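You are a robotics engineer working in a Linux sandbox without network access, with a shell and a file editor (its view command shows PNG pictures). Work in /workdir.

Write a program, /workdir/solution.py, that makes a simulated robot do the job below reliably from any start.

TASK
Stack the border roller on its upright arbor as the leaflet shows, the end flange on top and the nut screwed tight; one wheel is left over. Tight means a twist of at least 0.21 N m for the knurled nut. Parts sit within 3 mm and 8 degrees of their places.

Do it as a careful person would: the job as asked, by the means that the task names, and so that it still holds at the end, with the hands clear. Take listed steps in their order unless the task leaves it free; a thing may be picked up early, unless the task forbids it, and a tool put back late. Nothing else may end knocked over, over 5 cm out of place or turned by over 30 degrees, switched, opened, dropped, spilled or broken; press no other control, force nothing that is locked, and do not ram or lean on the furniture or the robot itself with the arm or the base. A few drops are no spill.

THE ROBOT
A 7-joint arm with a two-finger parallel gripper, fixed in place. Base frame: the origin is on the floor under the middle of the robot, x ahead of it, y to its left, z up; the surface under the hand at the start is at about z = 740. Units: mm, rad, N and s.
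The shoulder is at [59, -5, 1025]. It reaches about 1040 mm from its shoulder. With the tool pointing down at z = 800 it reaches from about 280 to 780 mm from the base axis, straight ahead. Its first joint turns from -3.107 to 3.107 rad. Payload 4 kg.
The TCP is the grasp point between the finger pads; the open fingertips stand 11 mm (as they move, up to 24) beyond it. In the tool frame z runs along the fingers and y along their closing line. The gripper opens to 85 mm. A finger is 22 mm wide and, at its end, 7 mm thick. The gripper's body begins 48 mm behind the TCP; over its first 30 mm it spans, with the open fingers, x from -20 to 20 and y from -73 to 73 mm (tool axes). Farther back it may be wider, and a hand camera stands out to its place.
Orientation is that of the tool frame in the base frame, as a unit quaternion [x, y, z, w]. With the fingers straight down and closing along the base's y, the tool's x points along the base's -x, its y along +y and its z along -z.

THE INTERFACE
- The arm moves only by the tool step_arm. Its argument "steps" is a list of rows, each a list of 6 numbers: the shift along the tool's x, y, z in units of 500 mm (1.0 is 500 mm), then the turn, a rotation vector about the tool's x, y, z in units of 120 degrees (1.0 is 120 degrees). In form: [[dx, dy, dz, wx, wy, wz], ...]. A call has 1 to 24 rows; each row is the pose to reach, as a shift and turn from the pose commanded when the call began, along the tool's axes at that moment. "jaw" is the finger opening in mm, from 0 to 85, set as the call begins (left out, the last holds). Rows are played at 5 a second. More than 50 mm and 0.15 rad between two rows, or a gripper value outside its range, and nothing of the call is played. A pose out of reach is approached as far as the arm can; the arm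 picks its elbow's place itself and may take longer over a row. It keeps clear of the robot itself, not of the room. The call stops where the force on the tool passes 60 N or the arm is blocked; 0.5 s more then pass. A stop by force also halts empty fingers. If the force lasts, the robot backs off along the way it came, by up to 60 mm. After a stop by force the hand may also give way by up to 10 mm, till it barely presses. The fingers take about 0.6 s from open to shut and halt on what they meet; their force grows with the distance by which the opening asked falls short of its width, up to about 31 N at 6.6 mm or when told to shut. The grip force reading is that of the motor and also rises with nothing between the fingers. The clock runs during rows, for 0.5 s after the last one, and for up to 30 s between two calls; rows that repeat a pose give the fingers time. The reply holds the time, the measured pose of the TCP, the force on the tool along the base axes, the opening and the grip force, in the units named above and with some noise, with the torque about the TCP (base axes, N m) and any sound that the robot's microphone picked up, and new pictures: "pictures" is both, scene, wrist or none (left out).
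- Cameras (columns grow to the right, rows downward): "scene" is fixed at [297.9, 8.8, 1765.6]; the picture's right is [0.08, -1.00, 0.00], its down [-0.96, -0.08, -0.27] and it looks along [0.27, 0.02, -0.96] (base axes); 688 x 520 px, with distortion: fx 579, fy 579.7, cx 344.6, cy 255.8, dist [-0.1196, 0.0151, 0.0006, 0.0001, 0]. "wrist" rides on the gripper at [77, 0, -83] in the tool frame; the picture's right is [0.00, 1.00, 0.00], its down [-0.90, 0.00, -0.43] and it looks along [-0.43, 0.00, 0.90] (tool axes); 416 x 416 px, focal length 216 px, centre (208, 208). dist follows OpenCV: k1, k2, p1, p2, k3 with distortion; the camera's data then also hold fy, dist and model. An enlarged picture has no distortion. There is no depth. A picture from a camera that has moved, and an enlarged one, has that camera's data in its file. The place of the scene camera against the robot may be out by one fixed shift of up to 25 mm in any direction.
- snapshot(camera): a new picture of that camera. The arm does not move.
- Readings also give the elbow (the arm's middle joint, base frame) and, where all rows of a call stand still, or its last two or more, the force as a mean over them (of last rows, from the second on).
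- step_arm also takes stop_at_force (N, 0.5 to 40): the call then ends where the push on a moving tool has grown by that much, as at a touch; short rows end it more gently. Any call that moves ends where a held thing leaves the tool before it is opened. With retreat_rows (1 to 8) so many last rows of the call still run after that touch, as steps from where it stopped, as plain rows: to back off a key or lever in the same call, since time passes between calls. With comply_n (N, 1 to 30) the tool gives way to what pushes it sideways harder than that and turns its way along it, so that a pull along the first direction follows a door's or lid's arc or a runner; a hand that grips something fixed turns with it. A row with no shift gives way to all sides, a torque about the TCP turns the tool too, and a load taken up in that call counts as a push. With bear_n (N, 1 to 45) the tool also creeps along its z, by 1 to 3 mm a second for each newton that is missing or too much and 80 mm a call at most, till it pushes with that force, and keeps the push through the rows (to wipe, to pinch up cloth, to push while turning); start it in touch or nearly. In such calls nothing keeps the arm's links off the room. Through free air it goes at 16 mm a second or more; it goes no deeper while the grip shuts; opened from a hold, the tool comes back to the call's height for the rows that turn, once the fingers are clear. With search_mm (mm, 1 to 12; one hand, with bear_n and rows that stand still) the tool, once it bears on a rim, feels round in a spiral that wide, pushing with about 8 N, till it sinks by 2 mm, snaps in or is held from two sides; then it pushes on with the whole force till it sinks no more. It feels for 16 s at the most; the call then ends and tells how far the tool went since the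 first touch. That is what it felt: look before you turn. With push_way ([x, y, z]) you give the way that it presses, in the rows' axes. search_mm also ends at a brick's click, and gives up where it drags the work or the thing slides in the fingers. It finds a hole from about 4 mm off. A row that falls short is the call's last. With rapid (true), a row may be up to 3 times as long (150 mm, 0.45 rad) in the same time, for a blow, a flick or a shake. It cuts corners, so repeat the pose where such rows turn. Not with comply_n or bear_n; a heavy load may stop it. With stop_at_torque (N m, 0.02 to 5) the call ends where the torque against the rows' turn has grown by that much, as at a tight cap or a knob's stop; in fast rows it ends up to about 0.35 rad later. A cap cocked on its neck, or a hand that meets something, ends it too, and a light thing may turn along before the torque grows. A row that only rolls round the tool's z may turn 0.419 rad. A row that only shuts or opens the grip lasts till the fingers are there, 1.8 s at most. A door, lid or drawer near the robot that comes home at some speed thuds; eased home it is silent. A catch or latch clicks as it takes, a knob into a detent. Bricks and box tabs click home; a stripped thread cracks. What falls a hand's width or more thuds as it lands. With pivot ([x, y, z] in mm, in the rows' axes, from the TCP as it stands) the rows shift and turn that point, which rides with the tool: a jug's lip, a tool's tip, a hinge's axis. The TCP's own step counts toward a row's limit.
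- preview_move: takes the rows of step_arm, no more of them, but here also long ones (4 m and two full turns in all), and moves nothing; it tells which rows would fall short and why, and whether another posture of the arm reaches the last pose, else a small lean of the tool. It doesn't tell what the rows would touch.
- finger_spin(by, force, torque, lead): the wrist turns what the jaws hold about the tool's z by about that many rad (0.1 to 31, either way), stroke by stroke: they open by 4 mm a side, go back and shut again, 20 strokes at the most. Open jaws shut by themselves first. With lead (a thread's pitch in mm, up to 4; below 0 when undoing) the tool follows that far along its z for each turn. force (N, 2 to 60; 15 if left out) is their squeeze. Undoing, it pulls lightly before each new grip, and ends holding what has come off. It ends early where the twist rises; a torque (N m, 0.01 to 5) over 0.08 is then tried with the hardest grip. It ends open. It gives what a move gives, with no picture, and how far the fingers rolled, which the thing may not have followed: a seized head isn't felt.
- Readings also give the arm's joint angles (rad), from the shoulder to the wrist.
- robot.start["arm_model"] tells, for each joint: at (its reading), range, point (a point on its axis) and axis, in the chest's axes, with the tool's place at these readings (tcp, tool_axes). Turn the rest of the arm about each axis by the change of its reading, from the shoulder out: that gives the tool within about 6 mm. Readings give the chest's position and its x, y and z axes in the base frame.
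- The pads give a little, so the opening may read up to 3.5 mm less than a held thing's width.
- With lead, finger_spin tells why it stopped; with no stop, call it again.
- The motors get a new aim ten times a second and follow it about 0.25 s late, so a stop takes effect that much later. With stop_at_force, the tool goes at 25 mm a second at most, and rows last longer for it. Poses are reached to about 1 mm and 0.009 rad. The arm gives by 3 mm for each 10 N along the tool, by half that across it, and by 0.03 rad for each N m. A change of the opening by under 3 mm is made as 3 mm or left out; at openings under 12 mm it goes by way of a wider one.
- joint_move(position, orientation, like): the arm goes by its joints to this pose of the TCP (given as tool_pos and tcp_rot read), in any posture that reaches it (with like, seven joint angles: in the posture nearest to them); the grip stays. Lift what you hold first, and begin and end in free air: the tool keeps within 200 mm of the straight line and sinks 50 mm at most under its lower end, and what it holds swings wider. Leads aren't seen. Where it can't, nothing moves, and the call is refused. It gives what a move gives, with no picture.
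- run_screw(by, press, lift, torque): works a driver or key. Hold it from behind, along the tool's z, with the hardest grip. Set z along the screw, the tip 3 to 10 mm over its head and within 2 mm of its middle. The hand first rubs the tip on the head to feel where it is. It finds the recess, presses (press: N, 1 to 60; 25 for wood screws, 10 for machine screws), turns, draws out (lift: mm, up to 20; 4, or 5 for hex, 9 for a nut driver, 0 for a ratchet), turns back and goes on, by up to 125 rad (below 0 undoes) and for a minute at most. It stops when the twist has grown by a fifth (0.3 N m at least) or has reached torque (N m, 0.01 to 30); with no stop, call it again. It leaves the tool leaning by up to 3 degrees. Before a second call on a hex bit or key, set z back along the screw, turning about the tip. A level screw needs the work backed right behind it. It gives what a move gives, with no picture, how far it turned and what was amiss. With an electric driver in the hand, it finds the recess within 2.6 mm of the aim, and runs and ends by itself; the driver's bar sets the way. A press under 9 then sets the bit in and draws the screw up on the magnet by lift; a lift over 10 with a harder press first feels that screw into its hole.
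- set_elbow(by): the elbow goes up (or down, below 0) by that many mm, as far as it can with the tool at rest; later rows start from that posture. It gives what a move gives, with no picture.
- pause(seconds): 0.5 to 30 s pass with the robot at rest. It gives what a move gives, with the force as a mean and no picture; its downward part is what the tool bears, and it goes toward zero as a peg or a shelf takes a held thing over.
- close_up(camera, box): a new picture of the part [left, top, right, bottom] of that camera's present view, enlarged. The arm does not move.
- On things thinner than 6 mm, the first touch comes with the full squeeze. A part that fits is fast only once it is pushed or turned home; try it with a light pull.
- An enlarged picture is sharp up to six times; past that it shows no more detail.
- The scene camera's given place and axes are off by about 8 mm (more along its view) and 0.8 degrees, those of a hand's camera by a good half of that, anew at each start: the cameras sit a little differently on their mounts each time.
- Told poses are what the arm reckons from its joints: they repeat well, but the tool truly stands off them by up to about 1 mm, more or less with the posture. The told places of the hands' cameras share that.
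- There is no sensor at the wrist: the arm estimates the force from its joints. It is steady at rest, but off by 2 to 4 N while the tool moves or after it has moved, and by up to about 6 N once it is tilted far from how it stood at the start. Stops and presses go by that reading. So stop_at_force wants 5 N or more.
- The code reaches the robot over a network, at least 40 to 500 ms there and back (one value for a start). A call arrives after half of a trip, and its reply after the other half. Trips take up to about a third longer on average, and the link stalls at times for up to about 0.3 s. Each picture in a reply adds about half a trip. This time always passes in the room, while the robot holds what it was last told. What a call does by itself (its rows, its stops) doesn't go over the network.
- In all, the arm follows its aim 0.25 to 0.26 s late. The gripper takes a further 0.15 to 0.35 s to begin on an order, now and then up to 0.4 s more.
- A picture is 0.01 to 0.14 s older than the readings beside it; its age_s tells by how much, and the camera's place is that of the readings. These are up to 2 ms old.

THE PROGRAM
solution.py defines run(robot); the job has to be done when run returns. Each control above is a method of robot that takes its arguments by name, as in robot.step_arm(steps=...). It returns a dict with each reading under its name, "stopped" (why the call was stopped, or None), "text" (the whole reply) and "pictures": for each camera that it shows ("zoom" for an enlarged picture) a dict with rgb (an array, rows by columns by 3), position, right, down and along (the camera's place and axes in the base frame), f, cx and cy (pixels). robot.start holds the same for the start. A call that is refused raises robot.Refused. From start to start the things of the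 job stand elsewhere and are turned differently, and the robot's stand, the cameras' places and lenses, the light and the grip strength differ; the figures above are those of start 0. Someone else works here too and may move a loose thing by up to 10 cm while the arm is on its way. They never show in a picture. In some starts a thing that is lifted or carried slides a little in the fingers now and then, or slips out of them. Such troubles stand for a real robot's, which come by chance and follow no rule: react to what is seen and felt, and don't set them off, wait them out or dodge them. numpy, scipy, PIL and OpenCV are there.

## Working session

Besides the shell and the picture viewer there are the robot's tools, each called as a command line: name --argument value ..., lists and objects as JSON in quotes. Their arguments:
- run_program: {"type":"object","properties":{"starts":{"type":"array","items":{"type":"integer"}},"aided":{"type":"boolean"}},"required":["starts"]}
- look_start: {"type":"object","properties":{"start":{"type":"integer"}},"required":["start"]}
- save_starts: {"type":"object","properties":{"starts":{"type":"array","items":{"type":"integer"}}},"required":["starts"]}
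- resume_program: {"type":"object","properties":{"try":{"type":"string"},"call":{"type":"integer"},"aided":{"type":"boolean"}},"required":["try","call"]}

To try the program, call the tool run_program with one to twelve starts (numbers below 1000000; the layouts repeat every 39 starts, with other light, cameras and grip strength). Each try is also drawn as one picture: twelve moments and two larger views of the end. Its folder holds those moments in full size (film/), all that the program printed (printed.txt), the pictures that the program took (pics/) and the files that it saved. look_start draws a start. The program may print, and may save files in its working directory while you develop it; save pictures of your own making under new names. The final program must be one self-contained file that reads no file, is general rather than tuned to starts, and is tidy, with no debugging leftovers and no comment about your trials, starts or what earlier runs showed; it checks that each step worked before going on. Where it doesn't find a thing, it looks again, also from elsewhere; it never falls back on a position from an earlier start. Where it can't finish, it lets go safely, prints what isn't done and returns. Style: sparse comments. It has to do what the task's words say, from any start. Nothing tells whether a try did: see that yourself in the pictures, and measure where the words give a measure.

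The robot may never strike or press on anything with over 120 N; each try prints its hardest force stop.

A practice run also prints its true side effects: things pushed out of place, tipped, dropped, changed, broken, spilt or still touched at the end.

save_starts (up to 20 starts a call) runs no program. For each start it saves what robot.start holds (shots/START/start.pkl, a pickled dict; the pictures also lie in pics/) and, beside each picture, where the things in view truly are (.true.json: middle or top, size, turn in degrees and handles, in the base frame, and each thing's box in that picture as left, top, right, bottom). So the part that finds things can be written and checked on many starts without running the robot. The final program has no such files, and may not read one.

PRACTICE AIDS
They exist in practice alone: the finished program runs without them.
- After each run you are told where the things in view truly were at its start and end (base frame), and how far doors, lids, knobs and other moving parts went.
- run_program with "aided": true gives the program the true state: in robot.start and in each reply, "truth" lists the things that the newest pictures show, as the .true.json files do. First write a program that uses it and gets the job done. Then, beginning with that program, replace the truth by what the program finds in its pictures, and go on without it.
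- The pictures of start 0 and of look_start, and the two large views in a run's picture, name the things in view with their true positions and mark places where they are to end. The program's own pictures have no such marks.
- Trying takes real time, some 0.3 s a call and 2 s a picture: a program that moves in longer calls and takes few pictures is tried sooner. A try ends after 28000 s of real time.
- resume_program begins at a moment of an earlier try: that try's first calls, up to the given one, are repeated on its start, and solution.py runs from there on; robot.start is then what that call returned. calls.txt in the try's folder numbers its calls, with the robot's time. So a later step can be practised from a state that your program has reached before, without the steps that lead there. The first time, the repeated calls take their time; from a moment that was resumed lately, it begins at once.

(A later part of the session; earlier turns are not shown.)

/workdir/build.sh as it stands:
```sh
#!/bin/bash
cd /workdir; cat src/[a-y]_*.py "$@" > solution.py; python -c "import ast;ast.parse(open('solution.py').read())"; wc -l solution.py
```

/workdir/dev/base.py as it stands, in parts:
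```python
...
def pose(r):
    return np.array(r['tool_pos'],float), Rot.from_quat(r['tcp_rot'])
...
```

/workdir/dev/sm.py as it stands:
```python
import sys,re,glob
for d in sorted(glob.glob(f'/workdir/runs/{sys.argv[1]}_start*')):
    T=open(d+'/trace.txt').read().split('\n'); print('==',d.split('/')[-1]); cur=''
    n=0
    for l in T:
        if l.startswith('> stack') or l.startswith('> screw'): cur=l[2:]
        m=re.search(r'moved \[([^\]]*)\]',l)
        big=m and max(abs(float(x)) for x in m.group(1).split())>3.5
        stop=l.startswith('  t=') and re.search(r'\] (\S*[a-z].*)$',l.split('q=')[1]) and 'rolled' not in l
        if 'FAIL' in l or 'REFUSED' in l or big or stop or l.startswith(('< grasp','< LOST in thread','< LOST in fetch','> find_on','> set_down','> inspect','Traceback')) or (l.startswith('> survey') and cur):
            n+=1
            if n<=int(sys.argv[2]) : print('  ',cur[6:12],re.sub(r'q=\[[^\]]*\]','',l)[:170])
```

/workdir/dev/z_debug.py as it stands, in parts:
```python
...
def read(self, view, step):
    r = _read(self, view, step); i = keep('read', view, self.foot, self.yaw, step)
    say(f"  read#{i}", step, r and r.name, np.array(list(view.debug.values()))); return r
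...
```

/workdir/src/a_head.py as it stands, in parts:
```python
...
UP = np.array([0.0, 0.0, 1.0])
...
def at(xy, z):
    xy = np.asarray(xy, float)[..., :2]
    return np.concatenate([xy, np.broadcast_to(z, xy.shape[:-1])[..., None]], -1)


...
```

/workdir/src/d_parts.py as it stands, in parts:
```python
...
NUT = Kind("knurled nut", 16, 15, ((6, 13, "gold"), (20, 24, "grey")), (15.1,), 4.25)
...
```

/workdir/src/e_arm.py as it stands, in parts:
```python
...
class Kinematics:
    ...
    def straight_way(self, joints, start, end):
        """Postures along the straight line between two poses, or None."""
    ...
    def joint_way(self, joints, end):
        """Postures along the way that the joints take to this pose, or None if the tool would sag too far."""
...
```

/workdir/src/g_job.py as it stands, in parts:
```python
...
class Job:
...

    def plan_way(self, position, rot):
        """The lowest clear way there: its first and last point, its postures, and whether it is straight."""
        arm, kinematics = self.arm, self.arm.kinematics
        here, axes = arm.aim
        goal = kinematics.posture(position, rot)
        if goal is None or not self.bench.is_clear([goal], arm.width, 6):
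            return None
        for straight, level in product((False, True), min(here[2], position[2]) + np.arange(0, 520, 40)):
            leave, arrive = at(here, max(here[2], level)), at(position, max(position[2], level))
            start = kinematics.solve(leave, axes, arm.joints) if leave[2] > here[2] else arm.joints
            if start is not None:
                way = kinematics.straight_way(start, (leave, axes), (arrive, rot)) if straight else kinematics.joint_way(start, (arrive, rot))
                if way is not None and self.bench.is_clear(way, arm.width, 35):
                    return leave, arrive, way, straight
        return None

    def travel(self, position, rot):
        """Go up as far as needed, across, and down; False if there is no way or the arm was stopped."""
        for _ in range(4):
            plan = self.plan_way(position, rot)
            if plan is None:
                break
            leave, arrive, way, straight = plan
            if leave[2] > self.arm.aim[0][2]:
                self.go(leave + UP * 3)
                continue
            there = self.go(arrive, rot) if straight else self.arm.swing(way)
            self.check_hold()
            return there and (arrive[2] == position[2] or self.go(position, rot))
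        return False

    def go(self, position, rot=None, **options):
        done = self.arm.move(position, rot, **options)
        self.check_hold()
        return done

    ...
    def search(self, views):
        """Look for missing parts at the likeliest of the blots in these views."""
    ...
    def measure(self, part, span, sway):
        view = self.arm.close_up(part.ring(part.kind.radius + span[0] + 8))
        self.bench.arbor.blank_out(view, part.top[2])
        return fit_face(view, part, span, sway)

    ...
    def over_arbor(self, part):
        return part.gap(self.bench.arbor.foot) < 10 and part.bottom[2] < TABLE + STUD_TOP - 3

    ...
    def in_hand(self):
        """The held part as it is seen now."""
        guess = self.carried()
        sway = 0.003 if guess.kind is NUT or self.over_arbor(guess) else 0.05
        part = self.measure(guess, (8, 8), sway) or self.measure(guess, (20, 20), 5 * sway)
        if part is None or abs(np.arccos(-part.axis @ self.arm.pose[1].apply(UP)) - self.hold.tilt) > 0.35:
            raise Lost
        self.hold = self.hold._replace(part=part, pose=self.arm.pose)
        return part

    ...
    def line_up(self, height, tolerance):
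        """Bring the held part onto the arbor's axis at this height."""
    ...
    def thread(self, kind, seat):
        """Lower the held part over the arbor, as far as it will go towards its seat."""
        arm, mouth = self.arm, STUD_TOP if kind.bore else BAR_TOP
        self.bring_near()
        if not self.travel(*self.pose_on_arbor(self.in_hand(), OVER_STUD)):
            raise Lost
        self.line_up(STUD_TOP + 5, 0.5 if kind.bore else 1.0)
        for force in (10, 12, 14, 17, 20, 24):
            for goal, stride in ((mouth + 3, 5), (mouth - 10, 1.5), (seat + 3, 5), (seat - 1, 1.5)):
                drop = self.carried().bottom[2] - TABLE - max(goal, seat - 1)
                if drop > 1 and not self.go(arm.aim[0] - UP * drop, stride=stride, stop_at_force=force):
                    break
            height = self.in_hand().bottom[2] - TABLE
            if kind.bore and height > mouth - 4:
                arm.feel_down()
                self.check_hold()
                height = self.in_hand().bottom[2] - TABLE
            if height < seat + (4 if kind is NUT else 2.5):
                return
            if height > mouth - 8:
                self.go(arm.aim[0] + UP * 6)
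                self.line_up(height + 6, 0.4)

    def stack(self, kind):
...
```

```bash
cd /workdir; python dev/sm.py 022 16; cat runs/022_start*/printed.txt
```

```text
== 022_start10
   stripe   t=98.4 [ 745.2    7.6 1001.8] w=36.8 F=[-1.3 -0.1  0.1]  the held thing left the tool; the commanded pose is now the measured one heard=thud
   stripe   REFUSED
   stripe   REFUSED
   stripe < LOST in thread
   stripe > find_on_arbor stripe wheel
   stripe   fit#32 FAIL stripe [648.51 -52.73 807.26] yaw 1.2 tilt 0.8 moved [-2.67 -2.37 10.9 ] [0.8 0.3 0. ]
   stripe   fit#33 FAIL stripe [651.07 -45.81 808.89] yaw 40.4 tilt 0.5 moved [ -0.14   4.56 -11.48] [0.77 0.31 0.  ]
   stripe   fit#34 FAIL stripe [648.32 -48.46 851.32] yaw -34.4 tilt 0.4 moved [-2.9   1.92  6.95] [0.89 0.42 0.  ]
   stripe   fit#35 FAIL stripe [648.42 -48.5  850.68] yaw 26.0 tilt 0.3 moved [ -2.83   1.89 -17.68] [0.88 0.43 0.  ]
   stripe   fit#36 FAIL stripe [648.35 -49.08 861.36] yaw -29.0 tilt 2.2 moved [ -2.91   1.32 -31.  ] [0.94 0.3  0.  ]
   stripe   fit#37 FAIL stripe [644.7  -52.65 921.9 ] yaw 43.8 tilt 0.6 moved [-6.58 -2.24  5.53] [1.   0.25 0.  ]
   stripe   fit#38 FAIL stripe [647.07 -53.04 907.75] yaw -20.2 tilt 0.9 moved [ -4.24  -2.62 -32.62] [1.   0.24 0.  ]
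   stripe   fit#39 FAIL stripe [653.56 -53.74 800.45] yaw -7.8 tilt 1.5 moved [ 1.89 -3.96  3.61] [0.75 0.26 0.  ]
   stripe   fit#40 FAIL stripe [651.19 -53.43 806.32] yaw 20.5 tilt 0.7 moved [ -0.48  -3.63 -14.53] [0.76 0.29 0.  ]
   stripe   fit#41 FAIL stripe [648.15 -50.57 850.47] yaw 8.8 tilt 0.4 moved [-3.51 -0.74  5.63] [0.89 0.46 0.  ]
   stripe   fit#42 FAIL stripe [648.4  -50.5  847.89] yaw -36.1 tilt 0.5 moved [ -3.25  -0.65 -20.95] [0.89 0.45 0.  ]
== 022_start11
   end fl < LOST in thread
   end fl > set_down
   end fl > survey
   nut   fit#114 OK knurle [650.72 -49.3  931.42] yaw -0.0 tilt 0.2 moved [ 0.54  0.55 -4.3 ] [1. 1. 1.]
== 022_start2
   stripe   t=365.4 [ 763.9  104.4 1016.8] w=0.0 F=[ 0.6 -3.3 -2.4]  stopped in row 7: the held thing left the tool; the commanded pose is now the measured one heard=thud stopped i
   stripe < LOST in thread
   stripe > survey
   stripe > inspect  
   nut   fit#119 OK knurle [651.94  51.16 931.98] yaw 0.0 tilt 0.1 moved [ 1.31  0.96 -3.93] [1. 1. 1.]
== 022_start3
   diamon   t=275.6 [ 617.9   47.9 1011.3] w=8.8 F=[-1.4  0.2 -1.9]  the held thing left the tool; the commanded pose is now the measured one heard=thud
   diamon   REFUSED
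   diamon   REFUSED
   diamon < LOST in thread
   diamon > find_on_arbor diamond wheel
   diamon   fit#56 FAIL diamon [597.89  -0.87 861.96] yaw -1.3 tilt 0.9 moved [-1.59 -0.04  0.65] [0.97 0.49 0.  ]
   diamon   fit#57 FAIL diamon [598.26  -1.17 854.55] yaw 0.0 tilt 1.6 moved [ -1.21  -0.37 -30.76] [0.94 0.48 0.  ]
   diamon   fit#58 FAIL diamon [595.37  -0.74 877.57] yaw -8.9 tilt 0.2 moved [ -4.08   0.04 -31.74] [1.   0.47 0.  ]
   diamon   fit#59 FAIL diamon [598.35  -1.07 885.85] yaw 1.4 tilt 1.3 moved [ -1.09  -0.31 -47.46] [1.   0.44 0.  ]
   diamon   fit#60 FAIL diamon [599.58   1.73 941.17] yaw -0.5 tilt 0.1 moved [  0.15   2.47 -16.14] [1.   0.23 0.  ]
   diamon   fit#61 FAIL diamon [598.04  -2.26 861.32] yaw -52.9 tilt 0.2 moved [-1.29 -1.23  0.23] [0.97 0.49 0.  ]
   diamon   fit#62 FAIL diamon [598.12  -2.23 861.43] yaw -49.5 tilt 0.6 moved [ -1.21  -1.24 -23.66] [0.97 0.48 0.  ]
   diamon   fit#63 FAIL diamon [595.97  -3.13 876.86] yaw -51.9 tilt 0.5 moved [ -3.35  -2.17 -32.23] [1.   0.45 0.  ]
   diamon   fit#64 FAIL diamon [596.71  -3.71 874.58] yaw -26.2 tilt 1.4 moved [ -2.6   -2.78 -58.51] [1.   0.41 0.  ]
   diamon   fit#65 FAIL diamon [593.63   1.74 930.97] yaw -12.7 tilt 4.6 moved [ -5.67   2.65 -26.12] [1.   0.34 0.  ]
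   diamon   fit#66 FAIL diamon [599.02  -0.16 841.35] yaw -41.8 tilt 1.5 moved [ -0.62   0.51 -20.1 ] [0.96 0.47 0.  ]
== 022_start4
   spacer   fit#53 FAIL spacer [645.29  -2.49 811.24] yaw 8.1 tilt 0.5 moved [ -4.17  -0.46 -14.94] [0.67 0.5  0.52]
   spacer   fit#54 FAIL spacer [650.01  -5.07 775.88] yaw -103.1 tilt 0.3 moved [  0.54  -3.05 -50.3 ] [0.58 0.32 1.  ]
   spacer < LOST in thread
   diamon   t=226.5 [543.3 -17.4 808.5] w=44.0 F=[2.8 1.1 0.8]  stopped in row 2: the held thing left the tool; the commanded pose is now the measured one stopped in row 2=the held
   diamon < LOST in fetch
   diamon > find_on_arbor diamond wheel
   diamon   fit#59 FAIL diamon [646.87  -2.33 832.16] yaw -76.5 tilt 1.8 moved [ -2.23  -0.11 -27.8 ] [0.91 0.53 0.  ]
   diamon   fit#60 FAIL diamon [647.94  -2.6  859.45] yaw -70.7 tilt 0.6 moved [ -1.21  -0.4  -24.51] [0.99 0.47 0.  ]
   diamon   fit#61 FAIL diamon [645.91  -2.9  873.68] yaw -0.2 tilt 0.8 moved [ -3.3   -0.7  -34.28] [1.   0.45 0.  ]
   diamon   fit#62 FAIL diamon [643.4   -9.34 918.81] yaw -34.2 tilt 1.1 moved [ -5.87  -7.17 -13.15] [1.  0.3 0. ]
   diamon   fit#63 FAIL diamon [643.55  -8.24 923.8 ] yaw 24.0 tilt 0.8 moved [ -5.78  -6.08 -32.15] [1.   0.33 0.  ]
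   diamon   fit#64 FAIL diamon [648.35  -2.97 858.69] yaw 38.5 tilt 0.5 moved [-0.9  -1.23 -1.44] [0.97 0.52 0.  ]
   diamon   fit#65 FAIL diamon [648.31  -2.95 859.04] yaw 51.0 tilt 0.4 moved [ -0.97  -1.2  -25.09] [0.97 0.52 0.  ]
   diamon   fit#66 FAIL diamon [646.86  -4.53 874.88] yaw -41.7 tilt 0.8 moved [ -2.47  -2.77 -33.25] [1.   0.45 0.  ]
   diamon   fit#67 FAIL diamon [644.94   0.85 921.31] yaw 24.0 tilt 0.7 moved [ -4.43   2.63 -10.82] [1.   0.29 0.  ]
   diamon   fit#68 FAIL diamon [645.07   0.97 922.91] yaw -26.3 tilt 2.5 moved [ -4.34   2.77 -33.22] [1.   0.33 0.  ]
== 022_start9
   knurle > set_down
   knurle   t=476.4 [ 425.9 -495.7  956.8] w=30.8 F=[0.7 0.3 0.9]  stopped in row 9: the force on the tool changed by as much as was asked; the commanded pose now lies on the row's
   knurle   t=482.1 [ 424.1 -495.   948.3] w=30.8 F=[ 0.9 -1.4  0.1]  stopped in row 2: it sank and bears again, or is held from two sides; the commanded pose is now the measured o
   nut   fit#105 OK knurle [ 425.99 -494.97  931.74] yaw -45.0 tilt 0.2 moved [ 1.32 -0.35 -3.96] [1. 1. 1.]
```

```bash
cd /workdir; cat > dev/sm.py <<'E'
import sys,re,glob
for d in sorted(glob.glob(f'/workdir/runs/{sys.argv[1]}_start{sys.argv[3] if len(sys.argv)>3 else "*"}')):
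    T=open(d+'/trace.txt').read().split('\n'); print('==',d.split('/')[-1]); cur=''; n=0; last=''; prev=''
    for i,l in enumerate(T,1):
        if l.startswith('> stack') or l.startswith('> screw'): cur=l[2:]
        if l.startswith('>'): last=l
        m=re.search(r'moved \[([^\]]*)\]',l)
        big=m and max(abs(float(x)) for x in m.group(1).split())>3.5 and 'knurle' not in l
        stop=l.startswith('  t=') and re.search(r'\] ([a-z].*)$',l.split('q=')[1]) and 'rolled' not in l and not re.search(r'\]\s+stops so far=\d+$',l)
        if 'FAIL' in l and 'find_on' in last: continue
        if 'FAIL' in l or big or stop or l.startswith(('< grasp','< LOST in thread','< LOST in fetch','> find_on','> set_down','> inspect','Traceback')) or (l.startswith('> survey') and cur):
            if l==prev: continue
            n+=1; prev=l
            l=re.sub(r'q=\[[^\]]*\]|; the commanded.*|stopped in row \d+: | by as much as was asked','',l)
            if n<=int(sys.argv[2]) : print(' ',i,cur[6:12],re.sub(r'\s+',' ',l)[:140])
E
python dev/sm.py 022 40 10
```

```text
== 022_start10
  89 stripe  t=98.4 [ 745.2 7.6 1001.8] w=36.8 F=[-1.3 -0.1 0.1] the held thing left the tool
  92 stripe < LOST in thread
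  97 stripe > find_on_arbor stripe wheel
  134 stripe > survey
  155 stripe > inspect 
  182 stripe < grasp False
  183 stripe > survey
  201 stripe > inspect 
  332 spacer  fit#103 FAIL spacer [647.81 -46.49 837.43] yaw -18.2 tilt 0.5 moved [-4.08 3.72 10.81] [0.73 0.43 0.42]
  333 spacer  fit#104 OK spacer [647.61 -46.34 836.05] yaw -20.3 tilt 0.8 moved [-4.28 3.87 9.43] [0.73 0.51 0.42]
  335 spacer  t=369.9 [642.4 -48.8 837.5] w=41.6 F=[-1.2 1.6 2. ] the force on the tool changed
  336 spacer  fit#105 FAIL spacer [648.17 -46.93 836.68] yaw -20.0 tilt 0.5 moved [ 0.24 -0.59 2.71] [0.71 0.44 0.54]
  339 spacer  t=373.9 [642.5 -48.7 837.4] w=41.6 F=[-1.1 1.7 2.2] the force on the tool changed
  340 spacer  fit#107 FAIL spacer [648.63 -46.83 836.13] yaw -112.8 tilt 0.9 moved [ 0.46 -0.08 -0.77] [0.71 0.44 0.68]
  341 spacer  fit#108 FAIL spacer [649.47 -46.8 835.54] yaw -83.8 tilt 2.4 moved [ 1.3 -0.05 -1.36] [0.73 0.46 0.72]
  342 spacer < LOST in thread
  376 diamon  t=404.1 [644. -48.2 919.9] w=55.6 F=[ 0.7 -0.2 1.2] the force on the tool changed
  426 spacer  fit#128 FAIL spacer [649.61 -44.95 878.08] yaw -105.6 tilt 0.7 moved [-2.08 4.88 9.76] [0.75 0.5 0.54]
  427 spacer  fit#129 OK spacer [649.12 -46.06 874.09] yaw -111.0 tilt 1.1 moved [-2.57 3.76 5.77] [0.71 0.59 0.58]
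  433 spacer  fit#131 OK spacer [648.72 -44.84 878.61] yaw -179.4 tilt 1.4 moved [0.61 1.74 6.18] [0.73 0.54 0.5 ]
  438 spacer  t=457.9 [641.7 -44.4 878.9] w=42.0 F=[-6.4 -0.5 4.6] the force on the tool passed its limit at 62 N (the readings are from after the stop)
  442 spacer  fit#134 FAIL spacer [647.94 -45.24 878.87] yaw -167.6 tilt 3.7 moved [-0.07 0.32 2.11] [0.75 0.44 0.46]
  443 spacer  fit#135 FAIL spacer [648.09 -45.37 877.74] yaw -167.6 tilt 3.4 moved [0.08 0.19 0.97] [0.73 0.4 0.58]
  444 spacer < LOST in thread
  468 zigzag  t=483.4 [710.7 136. 993.7] w=34.9 F=[-1.6 1.3 2.6] the held thing left the tool
  469 zigzag < LOST in thread
  474 zigzag > survey
  494 zigzag > inspect 
  601 end fl  t=623.2 [ 613.6 -416.8 809.3] w=32.3 F=[-0.8 -0.4 -0.8] the held thing left the tool
  603 end fl < LOST in fetch
  608 end fl > survey
  626 end fl > inspect 
  664 end fl < LOST in thread
  667 end fl > set_down
  679 end fl > survey
  720 end fl  t=754.4 [ 583.5 -194.9 972.3] w=0.0 F=[-2. -0.1 2.2] the held thing left the tool
  721 end fl < LOST in thread
  726 end fl > survey
  746 end fl > inspect 
  833 knurle  t=863.2 [654.2 -49.9 946.8] w=30.8 F=[0.4 1.2 1.7] the force on the tool changed
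```

```bash
cd /workdir; sed -n '318,352p;418,452p' runs/022_start10/trace.txt | sed 's/q=\[[^]]*\]//' | cut -c1-170; cat dev/lg.py
```

```text
  t=346.1 [ 687.7 -205.2  933.3] w=41.6 F=[-2.2 -2.4  0.4]  
  swing to [ 0.03  0.31  0.11  2.06 -0.13 -0.1   0.1 ] 53
  swing to [-0.05  0.5  -0.01  1.87 -0.91 -0.41  0.6 ] 27
  t=349.6 [ 728.8 -121.  1020. ] w=41.6 F=[-1.1 -1.6  0.7]  
  swing to [ 0.03  0.31  0.11  2.06 -0.13 -0.1   0.1 ] 27
  t=352.6 [ 642.2  -49.7 1000.1] w=41.6 F=[-0.1 -1.   0.7]  
> line_up 194.3 1.0
  fit#101 OK spacer [651.39 -50.88 986.51] yaw 0.9 tilt 1.1 moved [-0.19 -0.1   0.4 ] [1.   0.96 1.  ]
  t=354.9 [641.6 -49.  959. ] w=41.6 F=[-0.5 -1.1  0.7]  
  fit#102 OK spacer [651.3  -50.43 945.96] yaw -0.3 tilt 0.2 moved [ 0.28 -0.13  0.38] [1.   0.92 1.  ]
  t=357.0 [641.7 -49.4 932. ] w=41.6 F=[0.8 1.  1.4]  
  t=360.1 [642.  -48.7 919.4] w=41.6 F=[-0.7  2.   1. ]  
  t=363.9 [642.3 -48.9 843.3] w=41.6 F=[0.  1.1 0.6]  
  t=365.8 [642.1 -48.8 839.6] w=41.6 F=[-0.2  1.8  1.9]  
  fit#103 FAIL spacer [647.81 -46.49 837.43] yaw -18.2 tilt 0.5 moved [-4.08  3.72 10.81] [0.73 0.43 0.42]
  fit#104 OK spacer [647.61 -46.34 836.05] yaw -20.3 tilt 0.8 moved [-4.28  3.87  9.43] [0.73 0.51 0.42]
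  t=367.5 [642.  -48.8 839.3] w=41.6 F=[-4.5  2.  11.4]  
  t=369.9 [642.4 -48.8 837.5] w=41.6 F=[-1.2  1.6  2. ]  stopped in row 7: the force on the tool changed by as much as was asked; the commanded pose now lies on the row's
  fit#105 FAIL spacer [648.17 -46.93 836.68] yaw -20.0 tilt 0.5 moved [ 0.24 -0.59  2.71] [0.71 0.44 0.54]
  fit#106 OK spacer [648.07 -46.85 837.01] yaw -71.9 tilt 0.8 moved [ 0.15 -0.51  3.04] [0.73 0.51 0.56]
  t=371.6 [642.4 -48.9 837.2] w=41.6 F=[-4.8  1.4 12. ]  
  t=373.9 [642.5 -48.7 837.4] w=41.6 F=[-1.1  1.7  2.2]  stopped in row 8: the force on the tool changed by as much as was asked; the commanded pose now lies on the row's
  fit#107 FAIL spacer [648.63 -46.83 836.13] yaw -112.8 tilt 0.9 moved [ 0.46 -0.08 -0.77] [0.71 0.44 0.68]
  fit#108 FAIL spacer [649.47 -46.8  835.54] yaw -83.8 tilt 2.4 moved [ 1.3  -0.05 -1.36] [0.73 0.46 0.72]
< LOST in thread
> free_hand
> let_go
  t=375.8 [642.5 -48.8 836.2] w=58.4 F=[-1.8  0.2 -0.4]  
  fit#109 OK spacer [650.93 -49.96 826.99] yaw -17.6 tilt 0.0 moved [-0.52  0.64  0.49] [0.69 1.   1.  ]
  t=377.5 [643.7 -47.7 974.5] w=58.4 F=[-2.1 -2.3  1.6]  
> stack diamond wheel
> fetch diamond wheel
> grasp grip cost 0.56 az 13 tilt 50 diamon [618.39  83.6  770.  ] yaw 25.0 tilt 0.0
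  t=378.6 [643.7 -47.8 974.2] w=72.4 F=[-2.  -2.3  1.6]  
  t=379.8 [ 643.8  -47.7 1015.3] w=72.4 F=[ 0.2 -1.1 -0.5]  
> line_up 194.3 1.0
  fit#126 OK spacer [651.44 -48.77 986.46] yaw -90.4 tilt 0.9 moved [ 0.31  1.42 -0.04] [1.   0.92 1.  ]
  t=440.0 [642.6 -44.7 958.9] w=42.0 F=[-1.   0.9  0.8]  
  fit#127 OK spacer [651.1  -49.62 945.62] yaw -89.9 tilt 0.7 moved [0.05 0.12 0.07] [1.   0.92 1.  ]
  t=441.9 [643.6 -44.7 932. ] w=42.0 F=[-1.2 -0.5 -0.1]  
  t=444.3 [642.8 -44.4 919.7] w=42.0 F=[-1.2 -1.5  0.3]  
  t=446.3 [643.  -44.9 885.4] w=42.0 F=[-0.9 -1.6 -0.1]  
  t=447.5 [643.2 -44.9 881.6] w=42.0 F=[-1.  -1.9  0.3]  
  fit#128 FAIL spacer [649.61 -44.95 878.08] yaw -105.6 tilt 0.7 moved [-2.08  4.88  9.76] [0.75 0.5  0.54]
  fit#129 OK spacer [649.12 -46.06 874.09] yaw -111.0 tilt 1.1 moved [-2.57  3.76  5.77] [0.71 0.59 0.58]
  t=449.0 [643.1 -44.6 881.3] w=42.0 F=[-2.4 -1.8  4.2]  
  t=450.4 [642.8 -44.5 880.6] w=42.0 F=[-5.6 -1.3 12.8]  
  fit#130 OK spacer [648.05 -46.59 873.88] yaw -167.3 tilt 1.0 moved [-0.78 -0.88  0.7 ] [0.73 0.63 0.46]
  t=451.3 [642.7 -44.6 880.5] w=42.0 F=[-6.1 -1.5 14.2]  
  t=452.7 [642.8 -44.5 879.1] w=42.0 F=[-10.4  -0.6  22.3]  
  fit#131 OK spacer [648.72 -44.84 878.61] yaw -179.4 tilt 1.4 moved [0.61 1.74 6.18] [0.73 0.54 0.5 ]
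  t=453.8 [642.6 -44.4 878.9] w=42.0 F=[-14.2  -0.3  30.7]  
  t=455.8 [642.1 -44.4 878.5] w=42.0 F=[-19.8   0.3  45.9]  
  fit#132 OK spacer [647.79 -46.39 877.51] yaw -146.8 tilt 2.4 moved [-0.24 -1.65 -0.62] [0.73 0.66 0.46]
  t=456.9 [642.  -44.4 878.3] w=42.0 F=[-23.6   0.6  54.4]  
  t=457.9 [641.7 -44.4 878.9] w=42.0 F=[-6.4 -0.5  4.6]  stopped in row 3: the force on the tool passed its limit at 62 N (the readings are from after the stop); the comm
  fit#133 OK spacer [648.27 -45.85 876.94] yaw -166.5 tilt 2.8 moved [ 0.88  0.56 -1.03] [0.73 0.51 0.5 ]
  t=459.0 [641.6 -44.2 878.9] w=42.0 F=[-8.2 -0.8 12.7]   stops so far=1, the hardest at 62 N
  t=461.0 [641.4 -44.1 878.6] w=42.0 F=[-15.   -0.8  24.8]   stops so far=1, the hardest at 62 N
  fit#134 FAIL spacer [647.94 -45.24 878.87] yaw -167.6 tilt 3.7 moved [-0.07  0.32  2.11] [0.75 0.44 0.46]
  fit#135 FAIL spacer [648.09 -45.37 877.74] yaw -167.6 tilt 3.4 moved [0.08 0.19 0.97] [0.73 0.4  0.58]
< LOST in thread
> free_hand
> let_go
  t=463.9 [641.2 -43.7 878.8] w=57.5 F=[-0.6 -1.4  0.6]   stops so far=1, the hardest at 62 N
  fit#136 OK spacer [650.87 -49.28 868.59] yaw -45.9 tilt 0.1 moved [-0.61  1.01  0.09] [0.71 0.91 1.  ]
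  t=465.2 [644.7 -44.9 958.8] w=57.5 F=[-1.9 -0.7  0. ]   stops so far=1, the hardest at 62 N
> stack zigzag wheel
> fetch zigzag wheel
> grasp grip cost 0.14 az 18 tilt 50 zigzag [717.67 138.72 762.  ] yaw 30.0 tilt 0.0
from lib import *
KN={k.name:k for k in KINDS}
def log(run):
    L=pickle.load(open(f'/workdir/runs/{run}/log.pkl','rb')); return L
def view(e):
    v=View.__new__(View); v.__dict__.update(e[1]); v.rgb=cv2.imdecode(v.rgb,1).astype('f4')
    if 'nan' in e[1]: v.rgb[np.unpackbits(v.nan)[:v.rgb[...,0].size].reshape(v.rgb.shape[:2])>0]=np.nan
    return v
def part(e):
    n,t,r=e[2][0]; return Part(KN[n],t,r)
def draw(v,size=416):
    im=bgr(v.rgb); k=2; im=cv2.resize(im,None,fx=k,fy=k,interpolation=cv2.INTER_CUBIC)
    if hasattr(v,'debug'):
        _,_,_,edges,mis,agree,p=v.debug
        pts,_,_=outline(p.kind)
        for q in v.project(p.top+p.rot.apply(pts)): cv2.circle(im,tuple(((q+.5)*k).astype(int).tolist()),1,(255,255,255),-1)
        for q,a in zip(v.project(edges),agree): cv2.circle(im,tuple(((q+.5)*k).astype(int).tolist()),2,(0,255,0) if a else (255,0,255),-1)
    return im
def refit(e):
    v=view(e); r=fit_face(v,part(e),*e[2][1:]); return v,r
def show(run,idx,cols=4,h=500,out='/workdir/dev/v.jpg'):
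    L=log(run); ims=[]
    for i in idx:
        e=L[i]
        v=refit(e)[0] if e[0]=='fit' else view(e)
        im=draw(v); cv2.putText(im,f'{i} {e[0]}',(5,30),0,1,(0,255,255),2); ims.append(im)
    tile(ims,cols,h=h,out=out)
if __name__=='__main__':
    show(sys.argv[1],[int(x) for x in sys.argv[2:]])
```

```bash
cd /workdir/dev; python lg.py 022_start10 102 103 104 109 128 129 131 136
```

```text
(no output)
```

View /workdir/dev/v.jpg

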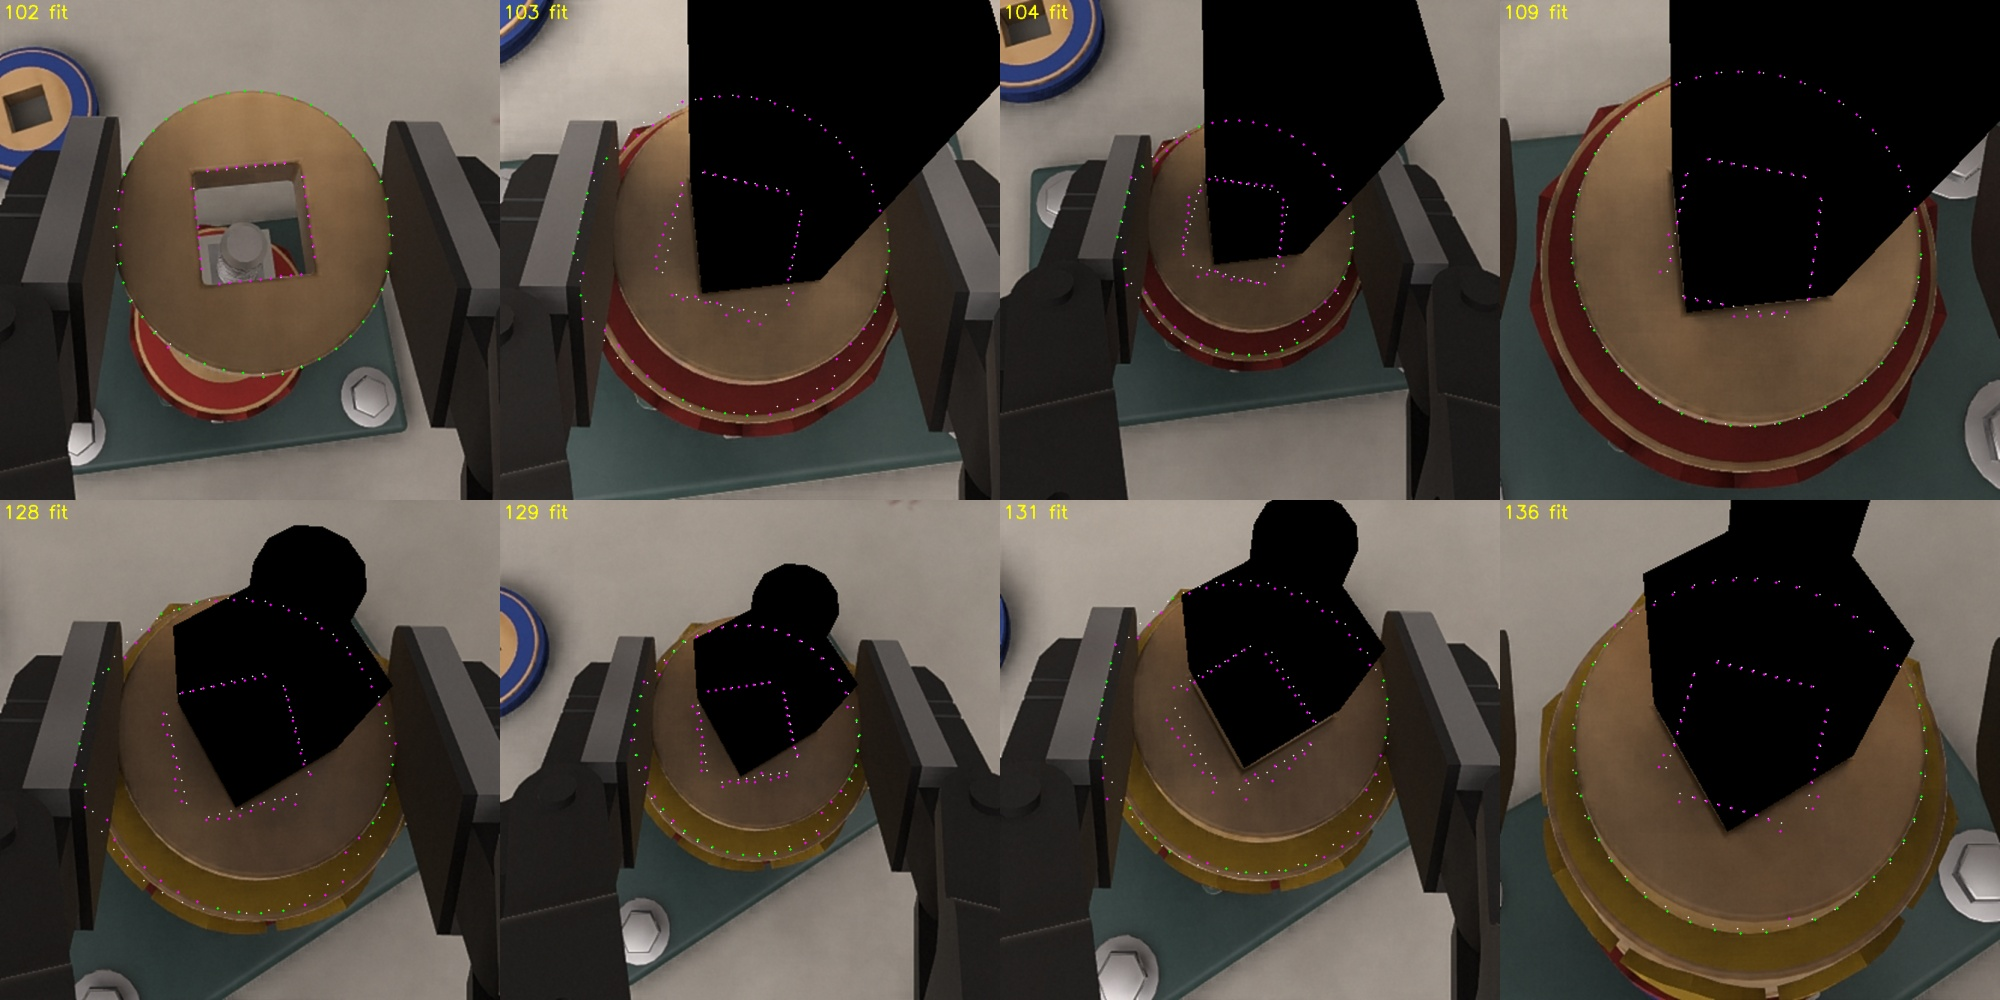

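```bash
cd /workdir; f(){ sed -n "$2" runs/022_start$1/trace.txt | sed 's/q=\[[^]]*\]//; s/; the commanded.*//' | grep -v "swing to" | cut -c1-150; echo; }; f 10 '645,668p'; n=$(grep -n "LOST in thread" runs/022_start11/trace.txt | head -1 | cut -d: -f1); f 11 "$((n-22)),$((n+3))p"; n=$(grep -n "> set_down" runs/022_start9/trace.txt | head -1 | cut -d: -f1); grep -n "grasp grip" runs/022_start9/trace.txt | tail -3;  n=$(grep -n "t=476.4" runs/022_start9/trace.txt | head -1 | cut -d: -f1); f 9 "$((n-8)),$((n+8))p"
```

```text
  t=680.8 [ 505.3 -343.9  852.3] w=64.0 F=[-1.  -1.5  0.8]   stops so far=1, the hardest at 62 N
  t=685.2 [ 614.5 -417.4  894.5] w=64.0 F=[-0.4 -1.   1.1]   stops so far=1, the hardest at 62 N
> glance
  find#188 [('end', 1.0, 622, -422)]
  t=686.9 [ 615.  -417.6  804. ] w=64.0 F=[-1.7 -1.5  0. ]   stops so far=1, the hardest at 62 N
  fit#189 OK end fl [ 621.03 -422.87  750.  ] yaw 0.0 tilt 0.1 moved [-0.64 -0.54  0.  ] [1. 1. 1.]
  t=689.6 [ 614.1 -418.4  763.9] w=64.0 F=[ 0.5 -1.4  0.8]   stops so far=1, the hardest at 62 N
  fit#190 OK end fl [ 620.76 -423.17  750.  ] yaw 0.0 tilt 0.1 moved [-0.28 -0.31 -0.  ] [1. 1. 1.]
  t=691.4 [ 614.1 -418.3  764. ] w=44.8 F=[ 0.4 -1.3  1. ]   stops so far=1, the hardest at 62 N
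  t=692.4 [ 613.9 -418.   809.4] w=44.8 F=[ 0.  -2.6  1.2]   stops so far=1, the hardest at 62 N
> thread end flange 164.0
> bring_near
  t=695.1 [ 637.5 -189.3  808.9] w=44.8 F=[-2.  -0.6  0.3]   stops so far=1, the hardest at 62 N
  fit#191 OK end fl [ 643.96 -193.92  794.51] yaw 0.2 tilt 0.1 moved [-0.13  0.26 -0.36] [1.   0.73 1.  ]
  t=697.9 [ 637.3 -189.1  972.1] w=44.8 F=[-2.  -1.4  1.3]   stops so far=1, the hardest at 62 N
  t=699.3 [ 636.9 -189.1 1055.4] w=44.8 F=[-1.  -0.3  1.8]   stops so far=1, the hardest at 62 N
  t=700.3 [ 638.1 -189.4 1081.5] w=44.8 F=[-0.6 -1.3  1.6]   stops so far=1, the hardest at 62 N
  t=701.3 [ 637.4 -188.8 1120.2] w=44.8 F=[-1.1 -1.8 -0.7]   stops so far=1, the hardest at 62 N
< LOST in thread
> free_hand
  t=702.8 [ 638.4 -188.9 1122. ] w=44.8 F=[-0.7 -1.4 -1.6]   stops so far=1, the hardest at 62 N
> set_down

> fetch end flange
> grasp grip cost 0.03 az -36 tilt 50 end fl [ 562.75 -367.17  750.  ] yaw 0.0 tilt 0.0
  t=351.1 [642.2 -49.  974.5] w=64.5 F=[ 1.1  0.1 -1.2]  
  t=352.4 [ 642.2  -49.2 1017.5] w=64.5 F=[ 1.1 -1.6 -1.3]  
  t=355.6 [ 556.2 -362.5  893.6] w=64.5 F=[ 2.9  0.3 -0.9]  
> glance
  find#85 [('end', 1.0, 562, -366)]
  t=357.2 [ 555.4 -361.4  804.3] w=64.5 F=[ 1.4  0.4 -0.2]  
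  fit#86 OK end fl [ 561.16 -367.32  750.  ] yaw -0.0 tilt 0.0 moved [-0.95 -0.83  0.  ] [1. 1. 1.]
  t=359.6 [ 554.5 -362.5  763.6] w=64.5 F=[ 1.2  0.  -2.4]  
  fit#87 OK end fl [ 561.75 -368.25  750.  ] yaw 0.0 tilt 0.3 moved [ 0.6  -0.93  0.  ] [1. 1. 1.]
  t=361.4 [ 554.6 -362.5  764.3] w=47.3 F=[ 2.8 -0.4 -2.5]  
  t=362.4 [ 554.2 -362.3  809.3] w=47.3 F=[ 3.1 -0.4 -1.3]  
> thread end flange 164.0
> bring_near
  t=364.6 [ 608.2 -184.3  808.9] w=47.3 F=[ 1.6 -1.2 -1.4]  
  fit#88 OK end fl [ 615.66 -188.6   795.02] yaw -0.0 tilt 0.6 moved [0.33 1.44 0.43] [1.   0.88 1.  ]
  t=366.8 [ 609.2 -183.9  972.9] w=47.3 F=[ 2.2  0.8 -1.5]  
  t=368.9 [ 608.8 -184.1 1055.1] w=47.3 F=[ 0.8 -0.6 -0.9]  
  t=369.8 [ 609.1 -184.  1081.6] w=47.3 F=[ 2.   0.1 -2.5]  
  t=371.0 [ 608.5 -184.2 1121.3] w=47.3 F=[ 2.5  0.7 -2. ]  
< LOST in thread
> free_hand
  t=371.7 [ 608.5 -184.4 1121.3] w=47.3 F=[ 2.3  1.2 -2.1]  
> set_down

338:> grasp grip cost 0.40 az -36 tilt 50 end fl [ 138.05 -483.12  750.  ] yaw 0.0 tilt 0.0
377:> grasp grip cost 3.29 az 18 tilt 50 knurle [ 390.52 -600.9   755.  ] yaw 0.0 tilt 0.0
404:> grasp grip cost 0.01 az -66 tilt 0 knurle [ 238.05 -571.19  755.  ] yaw 0.0 tilt 0.0
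  fit#99 OK knurle [ 295.89 -545.75  798.19] yaw 0.0 tilt 0.7 moved [ 0.63  1.58 -1.21] [1. 1. 1.]
  t=469.3 [ 295.1 -547.3  975.3] w=30.8 F=[ 0.4 -0.6 -2.1]  
  t=470.9 [ 425.9 -496.2 1002.4] w=30.8 F=[ 0.1 -0.8 -0.2]  
> line_up 194.3 0.5
  fit#100 OK knurle [ 424.89 -495.03  988.62] yaw 21.0 tilt 0.1 moved [-0.41 -0.63  0.51] [1.   0.98 1.  ]
  t=473.4 [ 425.8 -496.2  961.8] w=30.8 F=[ 1.1 -0.8 -0.5]  
  fit#101 OK knurle [ 424.92 -494.79  947.39] yaw 21.1 tilt 0.1 moved [ 0.1   0.23 -0.64] [1.   0.98 1.  ]
  t=476.4 [ 425.9 -495.7  956.8] w=30.8 F=[0.7 0.3 0.9]  stopped in row 9: the force on the tool changed by as much as was asked
  fit#102 OK knurle [ 425.24 -494.27  942.5 ] yaw 21.1 tilt 0.1 moved [0.2  0.06 0.12] [1.   0.98 1.  ]
  t=482.1 [ 424.1 -495.   948.3] w=30.8 F=[ 0.9 -1.4  0.1]  stopped in row 2: it sank and bears again, or is held from two sides
  fit#103 OK knurle [ 423.69 -493.45  933.9 ] yaw 21.1 tilt 0.2 moved [ 0.22  0.11 -0.1 ] [1.   0.98 1.  ]
> free_hand
> let_go
  t=483.7 [ 424.1 -494.9  948.3] w=48.1 F=[ 0.3 -1.3 -0.4]  
  fit#104 OK knurle [ 423.61 -493.38  933.74] yaw -45.0 tilt 0.1 moved [-1.04  1.27 -1.9 ] [1.   0.98 1.  ]
  t=484.8 [ 424.  -494.6  974.9] w=48.1 F=[ 0.5 -0.3 -0.7]  
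```

```bash
cd /workdir; n=$(grep -n "LOST in thread" runs/022_start11/trace.txt | head -1 | cut -d: -f1); sed -n "$((n-7)),$((n+60))p" runs/022_start11/trace.txt | grep -v "fit#\|find#" | cut -c1-130 | awk 'NR<8 || NR>30'; grep -c "swing to" runs/022_start*/trace.txt
```

```text
> bring_near
  t=364.6 [ 608.2 -184.3  808.9] w=47.3 F=[ 1.6 -1.2 -1.4] q=[-0.08  0.8   0.06  2.16 -0.56 -0.69  0.08] 
  t=366.8 [ 609.2 -183.9  972.9] w=47.3 F=[ 2.2  0.8 -1.5] q=[ 0.3   0.42  0.56  2.08 -1.04 -0.18  0.6 ] 
  t=368.9 [ 608.8 -184.1 1055.1] w=47.3 F=[ 0.8 -0.6 -0.9] q=[ 0.85  0.55  1.43  1.96 -1.05  0.34  0.56] 
  t=369.8 [ 609.1 -184.  1081.6] w=47.3 F=[ 2.   0.1 -2.5] q=[ 0.9   0.57  1.56  1.91 -1.    0.45  0.5 ] 
  t=371.0 [ 608.5 -184.2 1121.3] w=47.3 F=[ 2.5  0.7 -2. ] q=[ 0.95  0.58  1.67  1.83 -0.9   0.58  0.42] 
< LOST in thread
  swing to [-0.13  0.09 -0.    1.62 -0.02  1.17  0.09] 21
  t=404.5 [ 486.9  -48.2 1100.1] w=85.3 F=[ 0.6 -0.8 -1.2] q=[-0.06  0.09  0.07  1.62 -0.03  1.17  0.1 ] 
  parts ['end fl [ 580.68 -226.91  750.  ] yaw 0.0 tilt 0.0', 'knurle [ 478.68 -326.91  755.  ] yaw 0.0 tilt 0.0', 'dot wh [609.81
> fetch end flange
> grasp grip cost 0.22 az -0 tilt 50 end fl [ 580.68 -226.91  750.  ] yaw 0.0 tilt 0.0
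  t=407.3 [ 487.   -47.7 1099.8] w=64.0 F=[ 0.5 -0.6 -1.2] q=[-0.06  0.09  0.07  1.62 -0.03  1.17  0.1 ] 
  swing to [-0.75  0.57 -0.08  2.14  1.04 -0.55 -0.45] 60
  swing to [-0.41  0.34 -0.01  1.89  0.52  0.29 -0.18] 31
  t=410.7 [ 572.2 -267.6  988.5] w=64.0 F=[ 1.9  0.3 -2.5] q=[-0.41  0.34  0.    1.88  0.51  0.3  -0.18] 
  swing to [-0.75  0.57 -0.08  2.14  1.04 -0.55 -0.45] 30
  t=413.9 [ 572.2 -226.8  894. ] w=64.0 F=[ 2.  -0.4  0.3] q=[-0.77  0.58 -0.11  2.14  1.03 -0.55 -0.44] 
> glance
  t=415.4 [ 571.1 -227.   804. ] w=64.0 F=[ 2.  -0.4 -0.6] q=[-0.7   0.82 -0.    2.17  0.8  -0.76 -0.14] 
  t=417.9 [ 570.7 -227.1  763.9] w=64.0 F=[ 1.  -2.3 -0.5] q=[-0.69  0.93  0.02  2.15  0.74 -0.84 -0.07] 
  t=419.6 [ 570.6 -227.   764. ] w=47.3 F=[ 1.  -2.4 -0.5] q=[-0.69  0.93  0.02  2.15  0.74 -0.84 -0.07] 
  t=420.6 [ 570.7 -226.4  809.6] w=47.3 F=[ 1.6 -0.5 -3.3] q=[-0.69  0.8   0.01  2.17  0.81 -0.76 -0.17] 
> thread end flange 164.0
> bring_near
  t=422.4 [ 570.6 -227.4  932.6] w=47.3 F=[ 2.9 -2.1 -2.9] q=[-0.84  0.48 -0.19  2.11  1.22 -0.46 -0.65] 
  swing to [-0.35  0.33 -0.26  2.05  0.3  -0.09 -0.16] 32
  t=426.2 [641.4 -50.6 998.6] w=47.3 F=[ 3.6 -0.8 -1.3] q=[-0.35  0.33 -0.25  2.05  0.32 -0.09 -0.19] 
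> line_up 194.3 0.5
  t=428.5 [641.8 -49.8 957.4] w=47.3 F=[ 1.7 -1.8 -1.6] q=[-0.24  0.41 -0.13  2.1   0.27 -0.23 -0.14] 
runs/022_start10/trace.txt:133
runs/022_start11/trace.txt:64
runs/022_start2/trace.txt:73
runs/022_start3/trace.txt:96
runs/022_start4/trace.txt:68
runs/022_start9/trace.txt:51
```

```bash
cd /workdir; python - <<'E'
p='src/g_job.py'; s=open(p).read()
def rep(a,b):
    global s
    assert s.count(a)==1,a
    s=s.replace(a,b)
rep('''    def plan_way(self, position, rot):
        """The lowest clear way there: its first and last point, its postures, and whether it is straight."""
''','''    def plan_way(self, position, rot, detour):
        """The lowest clear way there, by the joints unless a straight one is lower by more than detour."""
''')
rep('''        for straight, level in product((False, True), min(here[2], position[2]) + np.arange(0, 520, 40)):
''','''        choices = product((False, True), min(here[2], position[2]) + np.arange(0, 520, 40))
        for straight, level in sorted(choices, key=lambda choice: choice[0] * detour + choice[1]):
''')
rep('''                way = kinematics.straight_way(start, (leave, axes), (arrive, rot)) if straight else kinematics.joint_way(start, (arrive, rot))
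''','''                end = arrive, rot
                way = kinematics.straight_way(start, (leave, axes), end) if straight else kinematics.joint_way(start, end)
''')
rep('''        for _ in range(4):
            plan = self.plan_way(position, rot)
''','''        for detour in (520, 130, 50, 0, 0, 0):
            plan = self.plan_way(position, rot, detour)
''')
rep('''        sway = 0.003 if guess.kind is NUT or self.over_arbor(guess) else 0.05
        part = self.measure(guess, (8, 8), sway) or self.measure(guess, (20, 20), 5 * sway)
''','''        if self.over_arbor(guess):
            part = self.measure(guess, (1.5, 6), 0.003) or self.measure(guess, (3, 12), 0.03)
        else:
            sway = 0.003 if guess.kind is NUT else 0.05
            part = self.measure(guess, (8, 8), sway) or self.measure(guess, (20, 20), 5 * sway)
''')
rep('''            if height > mouth - 8:
                self.go(arm.aim[0] + UP * 6)
                self.line_up(height + 6, 0.4)
''','''            self.go(at(arm.aim[0], arm.pose[0][2] + 6))
            if height > mouth - 8:
                self.line_up(height + 6, 0.4)
''')
open(p,'w').write(s)
E
./build.sh dev/z_debug.py; cat dev/refit.py | head -20; python dev/sm.py 022 30 4;python dev/sm.py 022 30 3
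```

```text
1409 solution.py
from lg import *
import re
def arbor_of(run):
    l=[l for l in open(f'/workdir/runs/{run}/trace.txt') if l.startswith('  arbor')][0]
    v=np.array(re.findall(r'-?\d+\.\d*(?:e-?\d+)?',l),float)
    a=Arbor(v[0],v[1],np.radians(v[3])); a.foot[2]=v[2]; a.offsets=np.radians(v[10:17]); return a
if __name__=='__main__':
  rows=[]
  for s in (1,3,5,6,7,8):
    run=f'018_start{s}'; L=log(run); a=arbor_of(run)
    for i,e in enumerate(L):
        if e[0]!='fit': continue
        v=view(e); p=part(e); span,sway=e[2][1:]
        a.blank_out(v,p.top[2])
        r=fit_face(v,p,span[1:],sway); q=v.debug[6]
        onbar=p.gap(a.foot)<10 and p.top[2]<930
        d=q.top-p.top
        if not r or (onbar and (p.kind is SPACER or p.kind.bore)) or v.debug[1]<0.72: print(s,i,p.kind.name[:4],'OK' if r else 'FAIL',q.top,'d',d,f'tilt {np.degrees(q.tilt):.1f}',np.array(v.debug[:3]))
== 022_start4
  177 spacer  fit#53 FAIL spacer [645.29 -2.49 811.24] yaw 8.1 tilt 0.5 moved [ -4.17 -0.46 -14.94] [0.67 0.5 0.52]
  178 spacer  fit#54 FAIL spacer [650.01 -5.07 775.88] yaw -103.1 tilt 0.3 moved [ 0.54 -3.05 -50.3 ] [0.58 0.32 1. ]
  179 spacer < LOST in thread
  203 diamon  t=226.5 [543.3 -17.4 808.5] w=44.0 F=[2.8 1.1 0.8] the held thing left the tool
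  205 diamon < LOST in fetch
  210 diamon > find_on_arbor diamond wheel
  245 diamon > survey
  266 diamon > inspect 
  485 knurle > set_down
  532 nut  fit#141 FAIL knurle [650.7 -1.16 931.14] yaw 0.1 tilt 0.1 moved [ 1.44 0.85 -4.22] [1. 1. 0.22]
  533 nut > find_on_arbor knurled nut
== 022_start3
  207 diamon  t=275.6 [ 617.9 47.9 1011.3] w=8.8 F=[-1.4 0.2 -1.9] the held thing left the tool
  210 diamon < LOST in thread
  215 diamon > find_on_arbor diamond wheel
  246 diamon > survey
  267 diamon > inspect 
  400 zigzag  t=528.8 [593.5 -1.9 913.6] w=55.6 F=[-2. 1.6 -0.5] the force on the tool changed
  402 zigzag  t=531.0 [593.5 -1.9 913.4] w=55.6 F=[-2.1 1.2 -0.2] the force on the tool changed
  404 zigzag  t=533.1 [593.4 -1.8 911.5] w=55.6 F=[-0.4 1.2 -6.1] the force on the tool changed
  475 end fl  t=609.7 [ 666.6 -3.3 1074. ] w=34.0 F=[-3.3 0.3 0.3] the held thing left the tool
  478 end fl < LOST in thread
  483 end fl > find_on_arbor end flange
  507 end fl > survey
  528 end fl > inspect 
  619 knurle  t=807.3 [601. -0.3 955.9] w=31.2 F=[-3.4 -1.1 2.2] the force on the tool changed
  621 knurle  t=811.5 [599.9 -0.4 947.6] w=31.2 F=[ 0.7 -0.6 3.8] it sank and bears again, or is held from two sides
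```

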